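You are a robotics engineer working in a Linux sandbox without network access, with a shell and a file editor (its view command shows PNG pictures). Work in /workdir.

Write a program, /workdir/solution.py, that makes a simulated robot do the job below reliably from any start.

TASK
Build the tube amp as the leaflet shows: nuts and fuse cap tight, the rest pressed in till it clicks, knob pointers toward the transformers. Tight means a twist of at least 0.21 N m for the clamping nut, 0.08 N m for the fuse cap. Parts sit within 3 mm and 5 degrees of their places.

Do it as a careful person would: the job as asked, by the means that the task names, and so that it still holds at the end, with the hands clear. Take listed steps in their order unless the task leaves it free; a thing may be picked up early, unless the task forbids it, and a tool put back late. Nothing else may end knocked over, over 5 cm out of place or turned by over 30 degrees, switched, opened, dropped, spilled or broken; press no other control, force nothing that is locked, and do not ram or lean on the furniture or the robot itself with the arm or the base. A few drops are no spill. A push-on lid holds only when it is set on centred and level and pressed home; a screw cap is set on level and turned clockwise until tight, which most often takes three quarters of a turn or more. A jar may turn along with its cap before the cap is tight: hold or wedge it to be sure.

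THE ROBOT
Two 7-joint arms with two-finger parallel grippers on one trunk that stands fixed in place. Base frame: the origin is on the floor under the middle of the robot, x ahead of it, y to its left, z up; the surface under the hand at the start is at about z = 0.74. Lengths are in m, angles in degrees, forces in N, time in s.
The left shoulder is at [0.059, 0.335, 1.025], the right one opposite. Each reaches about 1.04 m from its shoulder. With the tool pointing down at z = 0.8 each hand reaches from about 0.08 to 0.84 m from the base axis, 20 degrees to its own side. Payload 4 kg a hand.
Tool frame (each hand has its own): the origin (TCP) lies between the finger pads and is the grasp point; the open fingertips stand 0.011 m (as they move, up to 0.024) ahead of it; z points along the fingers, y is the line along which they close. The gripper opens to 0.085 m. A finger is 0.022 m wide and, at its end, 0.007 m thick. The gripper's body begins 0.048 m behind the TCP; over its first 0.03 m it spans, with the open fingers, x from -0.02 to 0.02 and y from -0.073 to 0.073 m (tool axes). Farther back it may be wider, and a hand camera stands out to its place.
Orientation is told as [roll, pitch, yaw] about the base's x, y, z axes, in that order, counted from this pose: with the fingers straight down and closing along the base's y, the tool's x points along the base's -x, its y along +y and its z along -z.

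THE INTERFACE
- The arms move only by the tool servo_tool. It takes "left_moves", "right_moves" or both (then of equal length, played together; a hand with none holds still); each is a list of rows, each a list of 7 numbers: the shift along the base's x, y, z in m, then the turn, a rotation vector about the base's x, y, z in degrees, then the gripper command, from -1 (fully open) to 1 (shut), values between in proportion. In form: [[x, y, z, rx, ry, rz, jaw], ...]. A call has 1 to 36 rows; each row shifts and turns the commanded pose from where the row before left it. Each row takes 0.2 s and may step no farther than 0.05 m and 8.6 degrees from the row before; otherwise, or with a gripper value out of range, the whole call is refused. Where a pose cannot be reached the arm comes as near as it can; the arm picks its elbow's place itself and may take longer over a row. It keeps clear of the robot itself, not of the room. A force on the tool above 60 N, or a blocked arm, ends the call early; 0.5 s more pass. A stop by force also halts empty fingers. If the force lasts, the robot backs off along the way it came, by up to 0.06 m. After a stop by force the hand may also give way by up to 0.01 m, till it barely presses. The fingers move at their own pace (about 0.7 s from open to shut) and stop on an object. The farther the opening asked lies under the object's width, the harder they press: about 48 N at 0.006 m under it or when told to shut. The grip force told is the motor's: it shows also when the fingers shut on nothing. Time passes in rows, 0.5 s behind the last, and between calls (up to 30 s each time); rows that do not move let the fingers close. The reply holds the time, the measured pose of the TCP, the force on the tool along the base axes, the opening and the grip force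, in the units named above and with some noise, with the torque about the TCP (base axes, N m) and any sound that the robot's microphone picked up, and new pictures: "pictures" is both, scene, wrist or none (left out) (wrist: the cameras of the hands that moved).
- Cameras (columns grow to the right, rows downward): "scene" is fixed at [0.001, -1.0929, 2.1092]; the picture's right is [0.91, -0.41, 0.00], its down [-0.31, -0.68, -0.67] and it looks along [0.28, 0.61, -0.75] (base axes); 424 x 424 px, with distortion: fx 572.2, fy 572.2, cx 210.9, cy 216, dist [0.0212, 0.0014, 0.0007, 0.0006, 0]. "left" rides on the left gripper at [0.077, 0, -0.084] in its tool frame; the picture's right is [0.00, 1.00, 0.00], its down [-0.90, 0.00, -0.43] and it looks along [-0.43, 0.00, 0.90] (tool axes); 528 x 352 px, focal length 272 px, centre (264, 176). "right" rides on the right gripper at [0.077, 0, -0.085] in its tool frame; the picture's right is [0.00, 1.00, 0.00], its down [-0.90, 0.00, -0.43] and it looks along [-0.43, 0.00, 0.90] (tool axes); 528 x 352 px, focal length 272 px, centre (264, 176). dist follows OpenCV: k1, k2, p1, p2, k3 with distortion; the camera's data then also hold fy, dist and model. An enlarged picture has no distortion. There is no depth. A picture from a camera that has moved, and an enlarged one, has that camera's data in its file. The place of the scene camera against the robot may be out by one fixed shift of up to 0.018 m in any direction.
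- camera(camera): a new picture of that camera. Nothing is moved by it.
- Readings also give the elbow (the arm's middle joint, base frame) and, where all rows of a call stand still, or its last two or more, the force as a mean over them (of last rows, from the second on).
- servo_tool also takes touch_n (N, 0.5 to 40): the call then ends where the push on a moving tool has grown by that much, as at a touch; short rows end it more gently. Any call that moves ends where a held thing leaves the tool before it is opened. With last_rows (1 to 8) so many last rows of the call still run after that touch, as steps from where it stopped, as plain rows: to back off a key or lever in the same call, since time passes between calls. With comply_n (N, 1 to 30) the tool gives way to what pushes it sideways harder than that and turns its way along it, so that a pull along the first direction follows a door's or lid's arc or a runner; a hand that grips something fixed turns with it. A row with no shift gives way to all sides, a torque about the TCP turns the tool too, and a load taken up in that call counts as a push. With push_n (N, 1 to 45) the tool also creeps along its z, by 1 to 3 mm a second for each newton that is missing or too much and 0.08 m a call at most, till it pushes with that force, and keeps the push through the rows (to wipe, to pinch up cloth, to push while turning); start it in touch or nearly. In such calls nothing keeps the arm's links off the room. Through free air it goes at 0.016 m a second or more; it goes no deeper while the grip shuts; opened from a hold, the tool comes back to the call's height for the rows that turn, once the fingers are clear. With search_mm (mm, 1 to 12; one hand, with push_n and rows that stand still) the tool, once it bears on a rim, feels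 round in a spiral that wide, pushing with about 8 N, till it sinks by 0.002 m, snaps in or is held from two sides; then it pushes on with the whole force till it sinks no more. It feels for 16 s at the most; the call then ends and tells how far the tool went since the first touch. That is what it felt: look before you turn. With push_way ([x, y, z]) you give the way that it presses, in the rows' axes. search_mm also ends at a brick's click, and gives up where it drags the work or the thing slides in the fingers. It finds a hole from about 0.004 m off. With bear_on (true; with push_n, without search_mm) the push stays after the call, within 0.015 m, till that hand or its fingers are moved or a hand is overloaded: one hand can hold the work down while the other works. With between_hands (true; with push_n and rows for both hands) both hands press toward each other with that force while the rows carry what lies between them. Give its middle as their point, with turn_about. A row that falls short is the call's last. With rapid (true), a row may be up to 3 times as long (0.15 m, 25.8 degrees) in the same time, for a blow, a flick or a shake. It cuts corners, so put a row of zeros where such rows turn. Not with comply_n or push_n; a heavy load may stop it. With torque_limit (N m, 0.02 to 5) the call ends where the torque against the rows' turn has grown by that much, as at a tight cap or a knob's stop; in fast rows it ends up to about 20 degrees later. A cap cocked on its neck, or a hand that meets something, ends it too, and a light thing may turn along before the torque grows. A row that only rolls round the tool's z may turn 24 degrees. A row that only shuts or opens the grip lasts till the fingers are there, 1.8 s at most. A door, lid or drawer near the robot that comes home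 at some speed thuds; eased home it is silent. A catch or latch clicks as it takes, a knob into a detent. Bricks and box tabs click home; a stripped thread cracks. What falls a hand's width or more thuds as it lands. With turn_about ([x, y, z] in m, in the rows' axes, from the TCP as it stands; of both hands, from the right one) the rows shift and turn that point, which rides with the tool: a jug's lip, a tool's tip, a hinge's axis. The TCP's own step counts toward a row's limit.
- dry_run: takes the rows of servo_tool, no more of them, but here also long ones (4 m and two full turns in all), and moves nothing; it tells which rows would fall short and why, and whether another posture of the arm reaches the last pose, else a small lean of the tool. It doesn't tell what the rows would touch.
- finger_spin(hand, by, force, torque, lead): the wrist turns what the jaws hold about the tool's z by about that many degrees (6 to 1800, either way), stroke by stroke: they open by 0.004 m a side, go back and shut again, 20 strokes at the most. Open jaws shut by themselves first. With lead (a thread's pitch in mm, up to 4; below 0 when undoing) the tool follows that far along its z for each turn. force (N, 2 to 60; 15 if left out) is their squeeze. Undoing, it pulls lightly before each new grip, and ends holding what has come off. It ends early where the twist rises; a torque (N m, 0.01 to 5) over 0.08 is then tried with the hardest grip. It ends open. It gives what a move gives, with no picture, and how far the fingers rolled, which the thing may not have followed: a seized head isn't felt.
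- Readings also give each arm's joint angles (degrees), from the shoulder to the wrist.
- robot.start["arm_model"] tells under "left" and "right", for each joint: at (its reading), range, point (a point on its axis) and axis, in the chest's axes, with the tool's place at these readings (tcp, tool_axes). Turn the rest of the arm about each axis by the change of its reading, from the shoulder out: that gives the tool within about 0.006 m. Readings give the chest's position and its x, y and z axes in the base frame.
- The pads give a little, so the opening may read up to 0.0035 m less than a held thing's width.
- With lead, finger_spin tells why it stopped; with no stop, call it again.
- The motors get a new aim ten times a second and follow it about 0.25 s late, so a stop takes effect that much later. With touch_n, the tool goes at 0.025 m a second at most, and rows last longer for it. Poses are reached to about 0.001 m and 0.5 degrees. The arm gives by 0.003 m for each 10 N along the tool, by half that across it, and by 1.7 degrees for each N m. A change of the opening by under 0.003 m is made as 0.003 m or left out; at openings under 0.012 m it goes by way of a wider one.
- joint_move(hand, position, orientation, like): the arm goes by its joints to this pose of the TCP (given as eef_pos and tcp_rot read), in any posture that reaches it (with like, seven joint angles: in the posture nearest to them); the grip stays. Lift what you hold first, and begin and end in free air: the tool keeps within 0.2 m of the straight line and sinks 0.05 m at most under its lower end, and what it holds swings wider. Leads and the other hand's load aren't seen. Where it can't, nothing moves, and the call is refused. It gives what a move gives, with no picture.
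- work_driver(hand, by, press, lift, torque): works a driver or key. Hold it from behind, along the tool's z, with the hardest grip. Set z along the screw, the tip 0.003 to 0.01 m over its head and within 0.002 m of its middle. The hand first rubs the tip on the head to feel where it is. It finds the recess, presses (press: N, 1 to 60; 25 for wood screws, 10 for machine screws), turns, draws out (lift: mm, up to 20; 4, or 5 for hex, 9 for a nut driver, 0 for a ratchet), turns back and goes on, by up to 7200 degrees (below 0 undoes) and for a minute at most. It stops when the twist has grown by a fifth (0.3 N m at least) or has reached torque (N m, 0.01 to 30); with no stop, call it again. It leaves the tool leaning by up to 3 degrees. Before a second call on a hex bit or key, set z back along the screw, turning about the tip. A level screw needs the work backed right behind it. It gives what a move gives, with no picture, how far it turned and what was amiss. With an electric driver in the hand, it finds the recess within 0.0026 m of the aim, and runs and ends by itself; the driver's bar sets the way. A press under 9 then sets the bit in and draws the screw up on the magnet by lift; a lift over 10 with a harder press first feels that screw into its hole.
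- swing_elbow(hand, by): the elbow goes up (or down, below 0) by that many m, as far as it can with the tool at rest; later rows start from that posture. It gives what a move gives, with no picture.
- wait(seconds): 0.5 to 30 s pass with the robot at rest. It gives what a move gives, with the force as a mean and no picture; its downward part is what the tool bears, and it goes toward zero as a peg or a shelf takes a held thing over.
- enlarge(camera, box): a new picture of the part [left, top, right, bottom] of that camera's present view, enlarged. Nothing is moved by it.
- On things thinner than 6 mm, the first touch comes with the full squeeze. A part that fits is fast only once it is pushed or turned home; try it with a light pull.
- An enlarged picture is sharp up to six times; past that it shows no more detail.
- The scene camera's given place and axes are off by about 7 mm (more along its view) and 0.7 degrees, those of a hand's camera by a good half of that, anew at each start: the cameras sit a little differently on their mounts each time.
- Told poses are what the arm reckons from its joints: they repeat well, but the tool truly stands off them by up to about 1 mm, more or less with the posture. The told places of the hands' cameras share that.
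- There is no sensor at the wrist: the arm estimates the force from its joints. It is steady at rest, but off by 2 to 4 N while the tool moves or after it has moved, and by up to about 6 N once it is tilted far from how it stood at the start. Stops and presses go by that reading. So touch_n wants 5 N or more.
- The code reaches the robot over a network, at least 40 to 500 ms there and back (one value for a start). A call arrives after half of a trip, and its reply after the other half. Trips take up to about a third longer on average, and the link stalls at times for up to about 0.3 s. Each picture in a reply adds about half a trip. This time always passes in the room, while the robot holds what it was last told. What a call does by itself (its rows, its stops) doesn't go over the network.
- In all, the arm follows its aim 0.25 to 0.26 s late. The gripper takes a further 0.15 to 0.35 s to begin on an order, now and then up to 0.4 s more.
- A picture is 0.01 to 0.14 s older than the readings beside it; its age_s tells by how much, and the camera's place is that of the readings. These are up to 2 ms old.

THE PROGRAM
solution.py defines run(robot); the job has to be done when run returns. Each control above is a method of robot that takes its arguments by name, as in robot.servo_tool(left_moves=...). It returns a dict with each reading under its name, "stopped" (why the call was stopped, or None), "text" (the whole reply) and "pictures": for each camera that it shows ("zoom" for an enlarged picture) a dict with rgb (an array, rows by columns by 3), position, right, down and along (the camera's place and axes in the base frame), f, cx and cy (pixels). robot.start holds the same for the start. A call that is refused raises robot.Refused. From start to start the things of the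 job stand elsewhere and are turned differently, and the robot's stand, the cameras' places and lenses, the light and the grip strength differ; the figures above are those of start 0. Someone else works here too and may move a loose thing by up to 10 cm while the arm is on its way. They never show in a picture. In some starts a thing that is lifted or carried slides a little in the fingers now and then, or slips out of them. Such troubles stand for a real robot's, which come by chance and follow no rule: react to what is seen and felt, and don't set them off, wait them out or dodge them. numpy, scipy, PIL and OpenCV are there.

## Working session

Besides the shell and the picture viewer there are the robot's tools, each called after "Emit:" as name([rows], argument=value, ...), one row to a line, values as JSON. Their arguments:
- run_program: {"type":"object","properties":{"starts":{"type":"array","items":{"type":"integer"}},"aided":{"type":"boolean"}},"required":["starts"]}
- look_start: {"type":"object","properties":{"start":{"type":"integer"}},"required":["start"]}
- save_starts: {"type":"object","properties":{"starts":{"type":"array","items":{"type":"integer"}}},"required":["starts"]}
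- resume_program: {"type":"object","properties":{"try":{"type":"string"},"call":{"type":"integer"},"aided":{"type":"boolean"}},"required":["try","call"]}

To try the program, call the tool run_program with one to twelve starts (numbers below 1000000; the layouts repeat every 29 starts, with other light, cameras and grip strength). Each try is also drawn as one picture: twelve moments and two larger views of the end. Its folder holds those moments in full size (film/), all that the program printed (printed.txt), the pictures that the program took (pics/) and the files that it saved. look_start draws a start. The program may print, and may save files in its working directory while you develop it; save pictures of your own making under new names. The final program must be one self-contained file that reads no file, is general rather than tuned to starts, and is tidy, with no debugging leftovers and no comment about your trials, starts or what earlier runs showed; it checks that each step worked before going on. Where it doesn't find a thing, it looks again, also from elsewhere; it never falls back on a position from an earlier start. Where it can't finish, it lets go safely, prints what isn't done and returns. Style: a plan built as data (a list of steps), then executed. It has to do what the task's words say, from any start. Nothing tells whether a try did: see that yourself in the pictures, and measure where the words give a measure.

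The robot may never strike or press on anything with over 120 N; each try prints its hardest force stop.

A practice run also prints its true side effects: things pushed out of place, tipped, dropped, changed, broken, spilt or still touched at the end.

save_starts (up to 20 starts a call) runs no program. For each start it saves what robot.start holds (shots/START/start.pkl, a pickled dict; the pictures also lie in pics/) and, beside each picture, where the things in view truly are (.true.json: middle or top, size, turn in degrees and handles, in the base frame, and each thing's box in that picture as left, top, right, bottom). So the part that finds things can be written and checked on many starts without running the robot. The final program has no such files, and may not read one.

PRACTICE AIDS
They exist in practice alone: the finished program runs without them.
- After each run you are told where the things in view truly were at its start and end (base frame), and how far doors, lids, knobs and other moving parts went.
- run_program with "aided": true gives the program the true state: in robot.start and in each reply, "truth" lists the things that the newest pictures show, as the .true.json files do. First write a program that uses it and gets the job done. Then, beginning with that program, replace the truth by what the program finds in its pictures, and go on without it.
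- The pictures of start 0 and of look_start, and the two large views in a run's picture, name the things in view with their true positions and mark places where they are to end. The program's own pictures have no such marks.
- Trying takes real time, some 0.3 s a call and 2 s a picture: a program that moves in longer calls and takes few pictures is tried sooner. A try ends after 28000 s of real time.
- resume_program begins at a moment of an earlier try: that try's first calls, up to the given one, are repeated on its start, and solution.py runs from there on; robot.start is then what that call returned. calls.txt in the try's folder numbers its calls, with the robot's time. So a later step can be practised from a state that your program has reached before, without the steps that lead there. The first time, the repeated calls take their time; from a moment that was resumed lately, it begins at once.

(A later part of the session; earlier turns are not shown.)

```bash
cd /workdir && cat src/75_lookout.py
```

```text
# ---------------------------------------------------------------- looking

SIGHT = unit(CAMERA.R @ [0, -0.15, 1])      # a line of sight that is well clear of the fingers
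PART_LEVEL = -0.036                         # where the middle of a loose part mostly lies
CLOSE_UP = [0.23, 0.29]                     # distances for a close look, the better one first


def viewpoint(target, distance, yaw, pitch):
    """The tool pose at which the camera looks at target."""
    attitude = turn(Z, yaw) @ turn(Y, pitch) @ DOWN
    return Pose(target - attitude @ (CAMERA.p + SIGHT * distance), attitude)


def likeness(eye, target, pictures):
    """How many of the pictures saw target from about the same direction as eye."""
    return sum(np.exp(-(angle(eye - target, p.eye.p - target) / 18) ** 2) for p in pictures)


class Lookout:
    """Keeps the bench's knowledge up to date with the hand cameras."""

    def __init__(self, bench):
        self.bench, self.spotter = bench, Spotter()
        self.surveyed = []

    def stand_by(self, target, distances, before, arms=None, part=None, end_on=False):
        """Takes an arm to where its camera sees target, or the part there, from a new side."""
        bench, options = self.bench, []
        obstacles, fixtures = bench.obstacles(), bench.fixtures()
        marks = part.pose.outer(part.kind.skin[:, :3]) if part else target[None] + 0.005 * Z
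        marks = marks[marks[:, 2] > target[2]]
        for arm in arms or bench.arms:
            room = bench.room(arm)
            across = max(0, (bench.frame.p[1] - target[1]) * arm.sign - 0.03)
            start = arm.joints if arm is bench.active else PARKED
            for distance, yaw, pitch in itertools.product(distances, range(0, 360, 30), (0, -18, 25)):
                tool = viewpoint(target, distance, yaw, pitch)
                eye = tool.outer(CAMERA.p)
                cost = 4 * likeness(eye, target, before) + 6 * fixtures.hides(marks, eye).mean()
                cost += 15 * (distance - distances[0]) + 15 * across + (arm is not bench.active)
                if end_on:
                    cost += 8 * max(0, 0.5 - abs(unit(eye - target) @ part.pose.z))
                options.append((cost + bench.bad_luck(tool), arm, tool, room, start))
        ranked = []
        for cost, arm, tool, room, start in sorted(options, key=first):
            if len(ranked) > 3 and cost > min(map(first, ranked)):
                break
            if clearance(obstacles, carried(arm.balls(), tool)) > 0.02:
                posture, effort = bench.nearest(bench.postures(arm, [tool], room), start)
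                if posture is not None:
                    ranked.append((cost + effort, arm, tool, posture))
        for _, arm, tool, posture in sorted(ranked, key=first)[:3]:
            with contextlib.suppress(Refusal):
                bench.travel(arm, [tool], posture)
                arm.rest()
                return arm
        raise Refusal("there is no place to look from")

    def spot_chassis(self, arm):
        """Looks for the chassis from where the arm stands; its pose, or None."""
        for x, y in itertools.product((0.46, 0.6), (0, -0.13, 0.13)):
            target = np.array([x, y, self.bench.frame.p[2]])
            if not arm.sees(target):
                continue
            for sighting in self.spotter.sightings(arm.photo(target, 0.2)):
                if sighting.label is not MIDDLE_OCTAL:
                    continue
                middle = meeting_point([sighting], target[2] + 5 * MM) - 5 * MM * Z
                pictures = [arm.photo(), arm.photo(middle, 0.2)]
                guess = Pose(middle, axes(Z, common_axis([sighting]))) @ MIDDLE_OCTAL.inverse()
                fits = [fit_chassis(guess @ Pose(R=turn(Z, yaw)), pictures, [5, 5, 5, 0.5, 0.5, 4], 0.012)
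                        for yaw in (-12, -6, 0, 6, 12)]
                best = max(fits, key=lambda fit: fit.support)
                if best.support > 0.35:
                    return level(best.pose)
        return None

    def find_chassis(self):
        bench, before = self.bench, []
        frame = self.spot_chassis(bench.arms[0]) or self.spot_chassis(bench.arms[1])
        while frame is None and len(before) < 5:
            arm = self.stand_by(np.array([0.52, 0, 0.8]), [0.36], before, bench.arms[1:])
            before.append(arm.photo())
            frame = self.spot_chassis(arm)
        if frame is None:
            raise Trouble("the chassis is not to be seen")
        bench.frame = frame

    def calibrate(self, arm):
        """Finds how the arm's camera sits, from views of the chassis in several attitudes."""
        bench, views = self.bench, []
        for yaw, pitch in ((10, -20), (90, 30), (180, 35), (190, -10), (265, 25), (50, 0), (140, 0)):
            if len(views) == 5:
                break
            try:
                bench.travel(arm, [viewpoint(bench.frame.p, 0.27, yaw * arm.sign, pitch)])
            except Refusal:
                continue
            arm.rest()
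            pictures = [arm.photo(), arm.photo(bench.frame.p, 0.19)]
            fit = fit_chassis(bench.frame, pictures, [5, 5, 5, 0.5, 0.5, 1], 0.01)
            if fit.support > 0.4:
                views.append((pictures[0].told, fit.pose))
        if len(views) < 3:
            raise Trouble(f"the {arm.side} camera cannot be calibrated")
        arm.mount, arm.chassis = solve_mount(views)
        bench.frame = arm.chassis.toward(bench.other(arm).chassis or arm.chassis, 0.5)

    def find_leaflet(self):
        bench, pictures = self.bench, []
        for y in (-0.13, 0.13, -0.2, 0.2):
            target = bench.frame.outer([0.19, y, -0.02])
            pictures.append(self.stand_by(target, [0.36, 0.42], pictures).photo())
            fit = fit_leaflet(bench.frame, pictures) if len(pictures) % 2 == 0 else None
            if fit and fit.support > 0.35:
                bench.leaflet = fit.pose
                return

    def survey(self, targets, before=()):
        """Looks at each target from two sides and takes in what lies there."""
        bench, taken = self.bench, [[] for _ in targets]
        fixtures = bench.fixtures()
        for target, own in zip(targets, taken):
            for _ in range(2):
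                if len(own) >= 2:
                    break
                earlier = own + [p for p in before if np.allclose(p.target, target)]
                try:
                    arm = self.stand_by(target, [0.3, 0.36], earlier)
                except Refusal:
                    break
                eye = arm.tool.outer(CAMERA.p)
                for spot, pictures in zip(targets, taken):
                    fresh = len(pictures) < 2 and likeness(eye, spot, pictures) < 0.5
                    open_view = angle(eye - spot, Z) < 38 and not fixtures.hides(spot[None], eye)[0]
                    if spot is target or fresh and open_view and arm.sees(spot, 0.075):
                        pictures.append(arm.photo(spot, 0.21))
        pictures = sum(taken, [])
        self.study(pictures)
        return pictures

    def survey_bench(self):
        """Looks all round the chassis; from the second time on, from other sides, and on top of it too."""
        bench = self.bench
        spots = [(x, y * bench.active.sign, PART_LEVEL if abs(x) > 0.1 or abs(y) > 0.1 else 0.02)
                 for k, y in enumerate(np.linspace(0.42, -0.42, 8))
                 for x in (-0.17, -0.05, 0.07, 0.18)[::(-1) ** k]]
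        spots = [spot for spot in spots if spot[2] < 0 or self.surveyed]
        self.surveyed = self.survey(list(bench.frame.outer(spots)), self.surveyed)

    def seek(self, kind, place=None):
        """If a part of this kind is missing, looks for it: round a place first, then everywhere."""
        bench = self.bench
        if place is not None and bench.missing(kind) > 0:
            middle = np.append(place[:2], bench.frame.p[2] + PART_LEVEL / 2)
            self.survey([middle + 0.09 * way for way in (X, Y, -X, -Y)])
        if bench.missing(kind) > 0:
            self.survey_bench()

    def study(self, pictures):
        """Brings the list of loose parts into line with these pictures."""
        bench, fixtures = self.bench, self.bench.fixtures()
        sightings = [s for picture in pictures for s in self.spotter.sightings(picture)
                     if all(s.miss(part.pose.p) > 0.01 for part in bench.mounted)]
        if not bench.mounted and all(s.label is not FUSE for s in sightings):
            height = bench.frame.p[2] + MAT_LEVEL + FUSE.body.radius
            sightings += [s for picture in pictures for s in lying_fuses(picture, height, fixtures)]
        found, fresh = [], []
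        for kind in KINDS:
            own = [s for s in sightings if s.label is kind]
            for same, point in gather(own, bench.frame.p[2] + PART_LEVEL):
                part = Part(kind, Pose(point, axes(common_axis(same))), sum(s.score for s in same))
                found.append((part, same))
        for part, same in sorted(found, key=lambda entry: -entry[0].trust):
            rivals = [new for new, _ in fresh] + (bench.loose if len(same) == 1 else [])
            if part.trust > 0.45 and not any(overlap(part, rival, same) for rival in rivals):
                fresh.append((part, same))
        kept = [old for old in bench.loose if not any(overlap(old, new) for new, _ in fresh)
                and sum(self.in_view(old, picture, fixtures) for picture in pictures) < 2]
        bench.loose = kept + [part for part, _ in fresh]
        for part, same in fresh:
            views = [s.picture for s in sorted(same, key=lambda s: -s.score)[:3]]
            fit = fit_part(part.kind, part.pose, views, self.around(part))
            part.pose, part.support, part.views = fit.pose, fit.support, views
            part.sureness = sum(s.way * s.score for s in same) @ fit.pose.z
            part.trust = min(part.trust, 1.5) * fit.support
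        for part in sorted(bench.loose, key=lambda part: part.trust):
            surplus = part.trust < 0.45 and bench.missing(part.kind) < 0
            if surplus or part.support < 0.25 or fixtures.distance(part.pose.p) < -3.5 * MM:
                bench.loose.remove(part)

    @staticmethod
    def in_view(part, picture, fixtures):
        point = part.pose.p[None] + 0.005 * Z
        return picture.shows(point, 40)[0] and not fixtures.hides(point, picture.eye.p)[0]

    def around(self, part):
        """What may hide a part from a camera."""
        near = [other for other in self.bench.loose
                if other is not part and np.linalg.norm(other.pose.p - part.pose.p) < 0.1]
        return Group([(self.bench.fixtures(), Pose())] + [(o.kind.body, o.pose) for o in near])

    def inspect(self, part):
        """Takes a close look at a part; gives it as it lies now, or None if it is gone."""
        bench, kind, pictures, arms = self.bench, part.kind, [], None
        while len(pictures) < 4:
            target, end_on = part.pose.p, kind is SHIELD or len(pictures) > 1
            arms = [self.stand_by(target, CLOSE_UP, pictures, arms, part, end_on)]
            pictures.append(arms[0].photo(target, 0.13))
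            if len(pictures) < 2:
                continue
            self.study(pictures)
            near = [new for new in bench.loose if new.kind is kind and new.views[0] in pictures]
            if near:
                part = min(near, key=lambda new: np.linalg.norm(new.pose.p - target))
                sure = fit_every_way(part, self.around(part)) > 0.05 or kind in REVERSIBLE
                if len(part.views) > 1 and part.support > 0.3 and (sure or len(pictures) == 4):
                    return part
            elif len(pictures) > 2:
                break
        bench.loose = [other for other in bench.loose if other is not part]
        fit = fit_part(kind, part.pose, pictures, self.around(part))
        part = Part(kind, fit.pose, fit.support, fit.support, views=pictures)
        if fit.support < 0.36 or any(overlap(part, other) for other in bench.loose):
            return None
        bench.loose.append(part)
        return part

    def confirm(self, part, picture):
        """Checks by one more picture that a part still lies there, and refines its pose."""
        around = self.around(part)
        own = [view for view in part.views if view.side == picture.side] or part.views
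        fit = fit_part(part.kind, part.pose, own + [picture], around, rough=False)
        alone = fit_solid(part.kind.look, fit.pose, [picture], [0.4, 0.4, 0.4, 0.3, 0.3, 0.01],
                          1.2 * MM, around)
        moved = np.linalg.norm(alone.pose.p - part.pose.p) > 3 * MM or part.pose.turned(fit.pose) > 10
        if moved or alone.support < 0.55 * part.support:
            raise Trouble(f"the {part.kind.name} is no longer where it was")
        part.pose = fit.pose

    @staticmethod
    def check_load(arm, pointer=False):
        """Sees how the part sits in the fingers, and its pointer; tells whether it could be made out."""
        load = arm.load
        middle = arm.tool @ Pose(load.pose.p)
        pictures = [arm.photo(middle.p, 2 * load.kind.body.reach + 0.03)]
        solid = Group([(load.kind.look, Pose(R=load.pose.R))])
        unmoved = fit_solid(solid, middle, pictures, [0.3, 0.4, 0.3, 0.3, 0.5, 0.3], 1.2 * MM)

        def worth(fit):
            change = middle.inverse() @ fit.pose
            evidence = 0.1 + (fit.support - 0.1) * fit.points / max(unmoved.points, fit.points, 1)
            return evidence - 10 * np.linalg.norm(change.p) - 0.012 * angle(change.z, Z)

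        best = max((fit_solid(solid, middle @ place(x, 0, z), pictures, [2, 0.3, 2, 0.3, 3, 0.3], 4 * MM)
                    for x, z in itertools.product(range(-12, 13, 4), repeat=2)), key=worth)
        if worth(best) > max(unmoved.support + 0.06, 0.22):
            best = fit_solid(solid, best.pose, pictures, [1, 0.1, 1, 0.1, 1, 0.1], 1.2 * MM)
        else:
            best = replace(unmoved, pose=middle)
        pose = best.pose @ Pose(R=load.pose.R)
        load.pose = arm.tool.inverse() @ (fit_pointer(pose, pictures) if pointer else pose)
        return best.support > 0.22

    def check_chassis(self, arm, step):
        """The chassis as this arm sees it near a socket, in its present posture."""
        picture = arm.photo(arm.chassis.outer(step.socket.p), 0.11)
        around = Group([(part.kind.body, part.pose) for part in self.bench.mounted]
                       + [(arm.load.kind.body, arm.tool @ arm.load.pose)])
        fit = fit_solid(CHASSIS, arm.chassis, [picture], [1, 1, 0.1, 0.01, 0.01, 0.02], 2 * MM,
                        around, wobble=0.01 * MM)
        if fit.points < 40:     # the held part hides it
            return arm.chassis
        if fit.support < 0.25:
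            raise Trouble("its socket is not where it was")
        return fit.pose

    def check_seat(self, arm, part, proud=2.5 * MM):
        """Makes sure that a part stands in its socket, upright, rightly turned and at most proud too high."""
        kind, seat, pictures = part.kind, part.pose, []
        while len(pictures) < 4:
            if pictures or not arm.sees(seat.p, 0.01):
                self.stand_by(seat.p, CLOSE_UP, pictures, [arm], part)
            else:
                arm.rest()
            pictures.append(arm.photo(seat.p, 0.13))
            if len(pictures) > 1:
                fit = fit_part(kind, seat.shifted(proud / 3 * Z), pictures, self.around(part))
                off = seat.inverse() @ (fit_pointer(fit.pose, pictures) if kind is KNOB else fit.pose)
                placed = np.linalg.norm(off.p[:2]) < 3 * MM and off.p[2] < proud
                straight = angle(off.z, Z) < 7 and (kind is not KNOB or angle(off.R[:, 0], X) < 2.5)
                if fit.support > 0.27 and placed and straight:
                    return
        raise Trouble("it does not stand rightly in its place")
```

```bash
cd /workdir && cat src/80_planner.py; cat dev.py solution.py
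```

```text
# ---------------------------------------------------------------- choosing grasps

RELEASE = 8 * MM                # how much wider than the part the fingers open to let go
DETOUR = 5                      # the cost of handling a part once more

# How far the tool may lean from the part's axis, by where the part is to go, and at what cost.
SEAT_LEANS = {0: 0, 15: 2.2, 30: 2.9, 45: 4, 60: 5.6}
LINK_LEANS = {**SEAT_LEANS, 35: 3.2, 40: 3.6, 52: 4.7}
STANDING_LEANS = {0: 0, 15: 0.1, 30: 0.3, 45: 0.6, 60: 1}
LYING_LEANS = {30: 2.3, 45: 0, 60: 0, 75: 0, 90: 0, 110: 0, 135: 0, 150: 2.3}


def backed(tool, distance):
    return tool.shifted(-distance * tool.z)


@functools.lru_cache(maxsize=None)
def hand_trail(opening):
    """The room that the hand needs on its straight way in or out, with some to spare at the far end."""
    spheres = hand_balls(opening)
    bulk = spheres[spheres[:, 3] > 7 * MM]
    return np.vstack([bulk - [0, 0, APPROACH * k / 5, 0] for k in range(1, 5)]
                     + [spheres + [0, 0, -APPROACH, 8 * MM]])


@dataclass(eq=False)
class Hold:
    """A way to have a part in the fingers; without a width, a way to touch it with them shut."""
    tool: Pose              # in the part's frame
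    width: float
    cost: float


@dataclass
class Move:
    """One handling of a part."""
    part: Part
    arm: Arm
    hold: Hold
    opening: float          # on the way to the grasp
    posture: np.ndarray     # at the start of that way
    goal: Pose              # of the part
    cost: float             # with all that has to follow
    final: bool = False


@functools.lru_cache(maxsize=None)
def pinches(kind, lean, face):
    """Where the pads can take a part by faces this wide (mm), the best first.

    Gives the height on its axis, its depth between the pads, a cost, and a number that like ones share.
    """
    low, high = kind.waist
    sine, cosine = np.sin(np.radians(lean)), np.cos(np.radians(lean))
    grid = np.mgrid[low - 8:high + 9, -8:16] if lean else np.mgrid[high:high + 0.5, 4:26]
    height, depth = grid.reshape(2, -1, 1)
    across, along = np.mgrid[-face / 2:face / 2:5j if face else 1j, low + 0.25:high:0.5].reshape(2, -1)
    back = depth + (along - height) * cosine + across * sine
    touched = (abs((along - height) * sine - across * cosine) < 10.5) & (back > 0.7) & (back < 30)
    length, shares = touched.mean(1) * (high - low), touched / (touched.sum(1)[:, None] + 1e-9)
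    off_middle = shares @ along - (low + high) / 2
    cost = (np.maximum(0, min(18, high - low) - length) / 5) ** 2 + abs(off_middle * sine) / 30
    cost += abs((shares * back).sum(1) - 11) / 10
    order = [k for k in cost.argsort() if length[k] >= min(4, 0.4 * kind.widths[0])]
    family = depth[order, 0] // 3 * 100 + np.rint(off_middle[order] / (1 if face else 9))
    return height[order, 0] * MM, depth[order, 0] * MM, cost[order], family


def side_holds(part, leans, foot=-np.inf):
    """The ways to take a part by its sides, with the fingers above the height foot on its axis."""
    kind, up = part.kind, part.pose.R.T @ Z
    if kind is LINK:
        rolls = [(90 * k, kind.widths[k % 2], kind.widths[1 - k % 2]) for k in range(4)]
    else:
        rolls = [(np.degrees(np.arctan2(up[1], up[0])) + roll, kind.widths[0], 0)
                 for roll in range(0, 360, 15)]
    floor = (kind.skin[:, :3] @ up).min()
    for (roll, width, face), lean in itertools.product(rolls, {*leans, *(-lean for lean in leans)}):
        attitude = turn(Z, roll) @ turn(Y, lean) @ DOWN
        skew, tilt = np.degrees([np.arcsin(abs(attitude[:, 1] @ up) * 0.9999),
                                 np.arccos(-attitude[:, 2] @ up * 0.9999)])
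        if tilt > 63 or skew > (47 if lean == 0 else 8 if kind is FUSE else 32):
            continue
        heights, depths, costs, families = pinches(kind, abs(lean), face)
        tips = np.outer(heights, Z) + np.outer(depths, attitude[:, 2])
        extent = attitude[:, :2] * [PAD_HALF_WIDTH, (width / 2 + 7) * MM]
        room = np.minimum(tips @ up - abs(up @ extent).sum() - floor,
                          tips[:, 2] - abs(Z @ extent).sum() - foot)
        clear = np.flatnonzero(room > 0.9 * MM)
        for k in clear[np.unique(families[clear], return_index=True)[1]]:
            cost = costs[k] + leans[abs(lean)] + (tilt / 60) ** 2 + (skew / 25) ** 2 * (lean != 0)
            yield Hold(Pose(tips[k] - attitude[:, 2] * fingertip(width * MM), attitude), width * MM, cost)


def end_holds(part):
    """The ways to take a lying part by its two ends."""
    kind, up = part.kind, part.pose.R.T @ Z
    length, floor = kind.top - kind.bottom, (kind.skin[:, :3] @ up).min()
    if length > FULL_OPENING - 0.015 or abs(up[2]) > 0.4:
        return
    if kind is LINK:
        ways = [way for way in (X, Y, -X, -Y) if way @ up > 0.7]
    else:
        ways = [turn(Z, roll) @ unit(up * [1, 1, 0]) for roll in range(-30, 31, 5)]
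    for way, side, spare in itertools.product(ways, (-1, 1), (0, 1.2)):
        attitude = axes(-way, side * np.cross(way, Z))
        depth = min(-floor - 1.5 * MM - PAD_HALF_WIDTH * abs(attitude[:, 0] @ up), 8 * MM) - spare * MM
        yield Hold(Pose(way * (fingertip(length) - depth), attitude), length, 3 + spare + angle(way, up) / 30)


class Planner:
    """Finds the next move of a loose part on its way to its seat.

    To look ahead, it asks a planner for the part as it would lie then; absent are the parts that
    would no longer be in their places.
    """

    def __init__(self, bench, part, step, absent=(), known=None):
        self.bench, self.part, self.step, self.absent = bench, part, step, (*absent, part)
        self.kind = part.kind
        self.known = {} if known is None else known
        self.tries = 0

    def cached(self, function, *inputs):
        """The result of a method that does not depend on where the part lies."""
        key = (function.__name__, *((np.round(x.p, 4).tobytes(), (np.round(x.R, 2) + 0).tobytes())
                                    if isinstance(x, Pose) else x for x in inputs))
            self.known[key] = function(*inputs)

    def scene(self):
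        """The obstacles that stand fast, and all of them."""
        return self.bench.obstacles(self.bench.loose), self.bench.obstacles(self.absent)

    def crowding(self, tool, width, opening):
        """A cost for how little room the hand has; it may brush a loose part, but nothing else."""
        fixed, obstacles = self.cached(self.scene)
        spheres = np.array([carried(hand_balls(round(gap, 3)), tool) for gap in (width, opening)])
        if (clearance(fixed, spheres, 2 * MM).min() < 0.7 * MM
                or clearance(obstacles, carried(hand_trail(round(opening, 3)), tool), 2 * MM) < 1.5 * MM):
            return np.inf
        gap = clearance(obstacles, spheres[1] + [0, 0, 4 * MM, 0], 5 * MM)
        gap = min(gap, clearance(obstacles, spheres[1], 2 * MM) + 3 * MM)
        return ((5 * MM - gap) / (2 * MM)) ** 2 + self.bench.bad_luck(tool) if gap > -4 * MM else np.inf

    def way_in(self, tool, width):
        """The best opening on the way to a grasp, with its cost."""
        own = carried(hand_balls(round(width + 0.01, 3)), self.part.pose.inverse() @ tool)
        if clearance(solids(self.kind.body), own[own[:, 3] > 7 * MM]) < 3 * MM:
            return np.inf, None
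        options = []
        for spare, cost in ((12 * MM, 0), (6 * MM, 1.5)):
            options.append((cost + self.cached(self.crowding, tool, width, width + spare), width + spare))
            if options[0][0] < 1.5:
                break
        return min(options)

    def pick_postures(self, tool, arm):
        tools = [backed(tool, APPROACH), tool, tool.shifted(LIFT * Z)]
        return self.bench.postures(arm, tools, self.cached(self.bench.room, arm))

    def place_postures(self, tool, arm, rise):
        tools = [tool.shifted(rise * Z), tool, backed(tool, RETREAT)]
        return self.bench.postures(arm, tools, self.cached(self.bench.room, arm))

    def reaching(self, arm, grasp):
        """An arm's best posture for a grasp, with its cost."""
        active = arm is self.bench.active
        options = self.cached(self.pick_postures, grasp, arm)
        posture, effort = self.bench.nearest(options, arm.joints if active else PARKED)
        return posture, effort + 1.5 * (not active)

    def placing(self, arm, hold, goals, start, bound=np.inf, ways=0):
        """The best of the goals for a held part: its cost and the part's pose."""
        best, least = (bound, None), DETOUR + 2 if ways else 0
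        for extra, goal in goals:
            extra += least
            if extra + 0.5 >= best[0] or best[1] and self.tries > 100:
                continue
            tool, rise = goal @ hold.tool, self.bench.rise(self.kind, goal)
            options = self.cached(self.place_postures, arm.linkage.rounded(tool), arm, rise)
            cost = extra + self.bench.nearest(options, start)[1]
            if cost < best[0]:
                cost += self.cached(self.crowding, tool, hold.width, hold.width + RELEASE)
            if cost < best[0] and ways:
                alike = goal if self.kind is LINK else Pose(goal.p, axes(goal.z))
                cost += max(self.cached(self.to_go, alike, ways) - least, 0)
            if cost < best[0] and len(self.place_postures(tool, arm, rise)[0]):
                best = cost, goal
        return best

    def to_go(self, pose, ways):
        """What it costs to bring the part from pose to its seat, by the first so many ways."""
        self.tries += 5
        planner = Planner(self.bench, Part(self.kind, pose), self.step, self.absent, self.known)
        move = planner.next_move(ways)
        return DETOUR + move.cost if move else np.inf

    def best_move(self, holds, goals_for, bound, ways=0):
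        """The best move that takes the part to one of goals_for(hold), if one costs less than bound."""
        best, self.tries, least = None, 0, 1 + (DETOUR + 2) * (ways > 0)
        for hold in sorted(holds, key=lambda hold: hold.cost):
            if hold.cost + least > bound or best and self.tries > 60:
                break
            grasp = self.part.pose @ hold.tool
            for arm in self.bench.arms:
                posture, effort = self.reaching(arm, grasp)
                if hold.cost + effort + least < bound:
                    crowded, opening = self.way_in(grasp, hold.width)
                    cost = hold.cost + effort + crowded
                    if cost + least < bound:
                        self.tries += 1
                        rest, goal = self.placing(arm, hold, goals_for(hold), posture, bound - cost, ways)
                        if goal:
                            best = Move(self.part, arm, hold, opening, posture, goal, cost + rest)
                            bound = best.cost
        return best

    def foot(self):
        """How far down the upright part's axis the fingers may reach."""
        return max(self.kind.bottom, (self.kind.waist[0] - 4.5) * MM)

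    def seats(self, hold):
        """The poses in which the part may be left in its socket."""
        seat, symmetry = self.bench.frame @ self.step.seat, self.kind.symmetry
        roll = np.degrees(np.arctan2(-hold.tool.R[0, 1], hold.tool.R[1, 1]))
        spins = np.arange(0, 360, 360 / symmetry) if symmetry else np.arange(0, 360, 15) - roll
        return [(7 * bool(slack), seat @ Pose(slack * MM * Z, turn(Z, spin)))
                for slack in {0, self.step.slack} for spin in spins]

    def spots(self):
        """Free places on the mat, each with a cost."""
        bench, reach = self.bench, self.kind.body.reach
        grid = bench.frame.outer(np.mgrid[-0.145:0.09:0.015, -0.31:0.32:0.015, -0.04:0:1].reshape(3, -1).T)
        things = Group([(bench.fixtures(), Pose())]
                       + [(part.kind.body, part.pose) for part in bench.loose if part not in self.absent])
        gaps = things.distance(grid, reach + 0.035) - reach
        costs = (0.035 - gaps) * 60 + 2 * np.linalg.norm(grid - self.part.pose.p, axis=1)
        costs += 3 * abs(grid[:, 1]) + np.where(gaps < 0.004, np.inf, 0)
        for arm in bench.arms:
            costs += np.maximum(0.32 - np.linalg.norm((grid - arm.linkage.shoulder)[:, :2], axis=1), 0) * 40
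        found = []
        while len(found) < 7 and costs.min() < np.inf:
            best = grid[costs.argmin()]
            found.append((costs.min(), best + Z * (bench.frame.p[2] + MAT_LEVEL - best[2])))
            costs[np.linalg.norm(grid - best, axis=1) < 0.11] = np.inf
        return found

    def rests(self, up, ahead):
        """Poses on free places of the mat, with this direction of the part's frame upward."""
        height = -(self.kind.skin[:, :3] @ up).min()
        attitudes = [turn(Z, yaw) @ axes(up, ahead).T for yaw in range(0, 360, 30)]
        return [(cost, Pose(spot + Z * height, attitude))
                for cost, spot in self.cached(self.spots) for attitude in attitudes]

    def standing(self, hold):
        return self.rests(Z, hold.tool.R[:, 1] + hold.tool.R[:, 0] * 1e-3)

    def lying(self, hold):
        _, closing, down = hold.tool.R.T
        up = np.cross(closing, Z) if abs(closing[2]) < 0.5 else down * [1, 1, 0]
        return self.rests(unit(up if up @ down < 0 else -up), Z)

    def resting_place(self, arm):
        """Where an arm can set down the part as it holds it."""
        hold = Hold(arm.load.pose.inverse(), arm.load_width, 0)
        ways = [self.lying, self.standing] if self.kind in SLENDER else [self.standing, self.lying]
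        for way in ways:
            if goal := self.placing(arm, hold, way(hold), arm.joints)[1]:
                return goal
        raise Trouble("there is no place to set it down")

    def seat(self, bound):
        leans = {0: 0} if self.step.action == "screw" else LINK_LEANS if self.kind is LINK else SEAT_LEANS
        holds = side_holds(self.part, leans, self.foot() - self.step.slack * MM)
        move = self.best_move(holds, self.seats, bound)
        return move and replace(move, final=True)

    def stand_up(self, bound, ways=1):
        holds = side_holds(self.part, STANDING_LEANS, self.foot())
        return None if self.kind is LINK else self.best_move(holds, self.standing, bound, ways)

    def lay_down(self, bound, ways=2):
        holds = [*side_holds(self.part, LYING_LEANS), *end_holds(self.part)]
        return self.best_move(holds, self.lying, bound, ways)

    def nudge(self, bound):
        """Rolls or drags the part away from what it lies against, under the shut fingertips."""
        pose, rolls, best = self.part.pose, self.part.rolls, None
        skin = carried(self.kind.skin, pose)
        top = np.append(pose.outer(np.mean(self.kind.waist) * MM * Z)[:2], skin[:, 2].max())
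        if rolls:
            shifts = np.outer([11, -11, 15, -15, 8, -8], unit(np.cross(Z, pose.z)) * MM)
        else:
            shifts = [turn(Z, bearing) @ X * 16 * MM for bearing in range(0, 360, 45)]
        for shift in shifts:
            if clearance(self.cached(self.scene)[1], carried(skin, Pose(shift + 4 * MM * Z))) < 0.5 * MM:
                continue
            tilts = [np.eye(3)] + [turn(axis, tilt) for axis in (X, Y) for tilt in (-40, -20, 20, 40)]
            for tilt, side, arm in itertools.product(tilts, (-1, 1), self.bench.arms):
                tool = touching(top - rolls * shift / 2, axes(-Z, side * shift) @ tilt)
                posture, cost = self.reaching(arm, tool)
                cost += 0 if rolls else DETOUR
                if cost + 2 * DETOUR < bound:
                    cost += max(self.crowding(tool.shifted(k * shift), 0, 0) for k in (0, 1 + rolls))
                if cost + 2 * DETOUR < bound:
                    cost += angle(tool.z, -Z) / 15 + self.cached(self.to_go, pose.shifted(shift), 3)
                    if cost < bound:
                        hold = Hold(pose.inverse() @ tool, 0, 0)
                        best, bound = Move(self.part, arm, hold, 0, posture, pose.shifted(shift), cost), cost
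        return best

    def make_room(self, bound):
        """Puts a part aside that lies too near to this one."""
        skin = carried(self.kind.skin, self.part.pose)
        gaps = {other: clearance(Group([(other.kind.body, other.pose)]), skin)
                for other in self.bench.loose if other not in self.absent}
        near = sorted((other for other in gaps if gaps[other] < 0.015), key=gaps.get)
        freed = near and Planner(self.bench, self.part, self.step, near).next_move(4, bound - DETOUR)
        for other in near if freed else []:
            planner, spare = Planner(self.bench, other, None), bound - DETOUR - freed.cost
            lies_well = other.kind in SLENDER and abs(other.pose.z[2]) < 0.7
            move = (planner.lay_down if lies_well else planner.stand_up)(spare, ways=0)
            if move:
                return replace(move, cost=move.cost + DETOUR + freed.cost)
        return None

    def next_move(self, ways=5, bound=70):
        """The first move of the cheapest series; each way may be followed by those before it."""
        best = None
        for way, good_enough, limit in [(self.seat, 0, 30), (self.stand_up, 11, 45), (self.lay_down, 19, 60),
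                                        (self.nudge, 22, 70), (self.make_room, 16, 70)][:ways]:
            if bound > good_enough:
                best = way(min(bound, limit)) or best
                bound = best.cost if best else bound
        return best
"""dev harness: logs calls, keeps pictures and state"""
import sys,os,time,pickle,traceback,builtins
os.environ['OPENBLAS_NUM_THREADS']='1'
sys.path.insert(0,'/workdir')
import numpy as np,cv2
cv2.setNumThreads(0)
import sol
np.set_printoptions(precision=2,suppress=True,linewidth=200)
LOG=None;N=[0];T=[0];T0=time.time()
def log(*a): LOG.write(' '.join(str(x) for x in a)+'\n');LOG.flush()
LIMIT=[8000]
class OutOfTime(BaseException): pass
class Proxy:
    def __init__(s,r): s._r=r;s.start=r.start;s.Refused=r.Refused
    def __getattr__(s,name):
        f=getattr(s._r,name)
        def call(**k):
            if time.time()-T0>LIMIT[0]: log('REAL TIME LIMIT');raise OutOfTime()
            try: r=f(**k)
            except s.Refused as x: N[0]+=1;log(f'#{N[0]}',name,'REFUSED',x,{a:np.round(b,3) if not isinstance(b,str) else b for a,b in k.items()});raise
            N[0]+=1;T[0]=r.get('t',T[0])
            if name in('camera','enlarge'):
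                if 'heard' in r['text']: log('  photo',r['text'][r['text'].index('heard'):][:40])
                return r
            h=k.get('hand') or ('left' if 'left_moves' in k else 'right' if 'right_moves' in k else LAST[0]);LAST[0]=h
            m=k.get(h+'_moves');o={a:b for a,b in k.items() if a not in('hand','position','orientation','like',h+'_moves')}
            ex=[l for l in r['text'].split('\n') if l and not l.startswith(('left','right','chest','t:','stops so far'))]
            log(f"#{N[0]} t{r['t']:.0f} {name[:5]} {h[0]}",f"n{len(m)} {(np.sum(m,0)[:3]*1e3).round(1)} j{m[-1][6]:.2f}" if m else '',o or '','->',(np.array(r[h+'_eef_pos'])*1e3).round(1),'w%.1f'%(r[h+'_width']*1e3),'F',np.round(r[h+'_force']),*( ['q',np.round(r[h+'_joint angles']).astype(int)] if name=='joint_move' else []),(r['stopped'] or '')[:0],[e.replace('; the commanded pose now lies on the row\'s line, as far along as the tool got','') for e in ex] or '')
            return r
        return call
LAST=['left']
def hook(cls,name,after=None,before=None):
    f=getattr(cls,name)
    def g(self,*a,**k):
        if before: before(self,*a,**k)
        r=f(self,*a,**k)
        if after: after(self,r,*a,**k)
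        return r
    setattr(cls,name,g)
def pp(p): return (p.p,p.R)
def parts(L): return [(sol.KINDS.index(p.kind),pp(p.pose),p.support,p.trust) for p in L]
B=[None]
def desc(p):
    q=B[0].bench.frame.inverse()@p.pose
    return f"{p.kind.name} {(q.p*1e3).round(1)} tilt {sol.angle(q.z,sol.Z):.0f} az {np.degrees(np.arctan2(q.z[1],q.z[0])):.0f} sup {p.support:.2f} sure {p.sureness:.1f} n{len(p.views)}"
def state(name):
    b=B[0].bench
    pickle.dump(dict(n=N[0],frame=pp(b.frame),leaflet=b.leaflet and pp(b.leaflet),loose=parts(b.loose),mounted=parts(b.mounted),active=b.active and b.active.side,
        arms=[(pp(a.mount),a.chassis and pp(a.chassis),a.jaw,pp(a.aim)) for a in b.arms]),open(f'state_{name}.pkl','wb'))
def restore(b,path):
    S=pickle.load(open(path,'rb'));P=lambda x:x and sol.Pose(*x);mk=lambda L:[sol.Part(sol.KINDS[k],P(q),t,s) for k,q,s,t in L]
    b.frame,b.leaflet,b.loose,b.mounted=P(S['frame']),P(S['leaflet']),mk(S['loose']),mk(S['mounted'])
    for a,(m,c,j,aim) in zip(b.arms,S['arms']):
        a.mount,a.chassis,a.jaw,a.aim=P(m),P(c),j,P(aim)
        if a.side==S['active']: b.active=a
    N[0]=S['n'];b.arms[0].sounds=['snap']*sum(p.kind in sol.PRESSED for p in b.mounted);b.arms[1].sounds=[]
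def install():
    global LOG
    LOG=open('log.txt','w');PF=open('pics.pkl','wb');K=[0]
    sol.print=lambda *a:(log(*a),builtins.print(*a) if str(a[0]).startswith(('FAILED','Stopped','The amp')) else None)
    def photo(arm,p,*a,**k):
        b=B[0].bench;p.i=K[0];K[0]+=1
        pickle.dump(dict(jpg=cv2.imencode('.jpg',p.rgb[...,::-1],[cv2.IMWRITE_JPEG_QUALITY,95,cv2.IMWRITE_JPEG_SAMPLING_FACTOR,cv2.IMWRITE_JPEG_SAMPLING_FACTOR_444])[1],f=p.f,c=p.centre,told=pp(p.told),mount=pp(arm.mount),tool=pp(p.tool),opening=p.opening,side=p.side,target=p.target,n=N[0],
            by=sys._getframe(2).f_code.co_name,load=arm.load and parts([arm.load])[0],loose=parts(b.loose),mounted=parts(b.mounted),frame=pp(b.frame)),PF);PF.flush()
    hook(sol.Arm,'photo',photo)
    hook(sol.Builder,'__init__',lambda s,r,*a:B.__setitem__(0,s))
    hook(sol.Builder,'prepare',lambda s,r:[log('frame',s.bench.frame.p*1e3,[a.chassis.p*1e3 for a in s.bench.arms],'leaflet',s.bench.leaflet and s.bench.frame.inner(s.bench.leaflet.p)*1e3)]+[log('  ',desc(p)) for p in s.bench.loose])
    hook(sol.Lookout,'inspect',lambda s,r,p:log(f'  inspect pic{K[0]-1}',desc(r) if r else 'GONE '+p.kind.name))
    lean=lambda m:'roll' if m.hold.width==0 else 'ends' if abs(m.hold.tool.R[2,1])>.5 else f"{sol.angle(m.hold.tool.z,-sol.Z):.0f}"
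    hook(sol.Builder,'choose',lambda s,m,*a:log('  move',m and f"{m.part.kind.name} {m.arm.side} lean {lean(m)} cost {m.cost:.1f} {'seat' if m.final else 'stage'} open {m.opening*1e3:.0f} goal {(s.bench.frame.inner(m.goal.p)*1e3).round()} up {m.goal.z[2]:.0f} cpu {time.process_time():.0f}"))
    hook(sol.Lookout,'survey',lambda s,r,t,*a:log(f'  survey {len(t)} pics {len(r)} missing',{k.name:s.bench.missing(k) for k in sol.KINDS if s.bench.missing(k)}))
    FITS=[];fs,fp,cl=sol.fit_solid,sol.fit_part,sol.Lookout.check_load
    def fit_solid(*a,**k): r=fs(*a,**k);FITS.append(r);del FITS[:-40];return r
    def fit_part(kind,guess,*a,**k):
        r=fp(kind,guess,*a,**k);f=sys._getframe(1)
        if f.f_code.co_name=='check_seat':
            o=f.f_locals['seat'].inverse()@r.pose;log(f'  seen pic{K[0]-1}',(o.p*1e3).round(1),f'tilt {sol.angle(o.z,sol.Z):.1f} spin {sol.turn_vector(o.R)[2]:.1f} sup {r.support:.2f}')
        return r
    def check_load(arm,**k):
        FITS.clear();p=arm.load.pose;r=cl(arm,**k);q=arm.load.pose
        log(f'  load pic{K[0]-1}',r,[round(f.support,2) for f in FITS[:4]],len(FITS),((q.p-p.p)*1e3).round(1),sol.turn_vector(q.R@p.R.T).round(1));return r
    fq=sol.fit_pointer
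    def fit_pointer(p,P): r=fq(p,P);log('  pointer',r is not p,sol.turn_vector(p.R.T@r.R)[2].round(1));return r
    sol.fit_pointer=fit_pointer
    sol.fit_solid,sol.fit_part,sol.Lookout.check_load=fit_solid,fit_part,staticmethod(check_load)
    hook(sol.Lookout,'check_chassis',lambda s,r,arm,st:log(f'  chassis {FITS[-1].support:.2f}',arm.chassis.inner(r.p)*1e3))
    hook(sol.Builder,'line_up',lambda s,r,arm,*a:log('  home',(arm.carrying(r).p*1e3).round(1)))
    hook(sol.Builder,'press_top',before=lambda s,p,*a:log('  top',p.kind.name,(p.pose.outer((p.kind.top+sol.fingertip(0))*sol.Z)*1e3).round(1)))
    def step(s,st):
        i=[x is st for x in sol.PLAN].index(True);state(i);log(f'=== step {i} {st.kind.name} call {N[0]} t {T[0]:.0f} cpu {time.process_time():.0f} pic{K[0]} real {time.time()-T0:.0f}')
    hook(sol.Builder,'do',before=step)
def audit(b):
    B_=b.bench;P=[];arm=B_.active;c=B_.frame.p+.02*sol.Z
    for y in(-.07,.07):
        own=[]
        for k in range(3): b.lookout.stand_by(c+y*sol.Y,[.27,.32],own,[arm]);own.append(arm.photo(c+y*sol.Y,.17))
        P+=own
    for p in B_.mounted:
        if p.kind in(sol.FUSE,sol.SMALL_TUBE): continue
        f=sol.fit_part(p.kind,p.pose,P,sol.Group([(o.kind.body,o.pose) for o in B_.mounted if o is not p]),rough=False);o=p.pose.inverse()@f.pose
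        log(f'  audit {p.kind.name}',(o.p*1e3).round(1),f'tilt {sol.angle(o.z,sol.Z):.1f} spin {sol.turn_vector(o.R)[2]:.1f} sup {f.support:.2f}')
def drop_test():
    m=sol.Builder.mount;done=[]
    def mount(s,arm,step,goal):
        if done: return m(s,arm,step,goal)
        done.append(1);arm.slide(arm.aim.shifted(s.bench.frame.R@[-.028,0,-.06]),rest=3)
        arm.load=None;arm.rows([[0,0,0,0,7,0]]*3+[sol.STILL]*2);arm.grip(.02);arm.grip(0)
        raise sol.Trouble('test drop')
    sol.Builder.mount=mount
def run(robot,resume=None,steps=None):
    install();robot=Proxy(robot)
    try:
        if resume is None and steps is None: return sol.run(robot)
        b=sol.Builder(robot)
        if resume: restore(b.bench,resume)
        else: b.prepare()
        for i in steps:
            try: b.do(sol.PLAN[i])
            except Exception:
                log(traceback.format_exc());sol.print('FAILED',i,sol.PLAN[i].kind.name);b.leave(sol.PLAN[i]);return
        if 18 in steps: audit(b)
        b.leave(sol.PLAN[-1])
    except OutOfTime: builtins.print('FAILED: real time limit')
    except BaseException: log(traceback.format_exc());raise
    finally: log(f'END call {N[0]} t {T[0]:.0f} cpu {time.process_time():.0f} real {time.time()-T0:.0f} snaps',B[0].bench.heard('snap'),B[0].bench.heard('pop'));state('end')
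def drag_test():
    def do(s,step):
        part=s.lookout.inspect([p for p in s.bench.loose if p.kind is step.kind][0]);p0=part.pose
        m=sol.Planner(s.bench,part,step).nudge(70)
        if not m: return log('DRAG none')
        s.nudge(m);part=s.lookout.inspect(part);log('DRAG',step.kind.name,(m.goal.p-p0.p)*1e3,part and (part.pose.p-p0.p)*1e3,part and part.pose.turned(p0))
    sol.Builder.do=do
import sys,os
sys.path.insert(0,"/workdir")
import dev
def run(robot):
    if os.getcwd().endswith('start4'):
        dev.drag_test();dev.LIMIT[0]=5000
        return dev.run(robot,steps=[9,10,8])
    dev.LIMIT[0]=10500
    dev.run(robot,steps=range(19))
```

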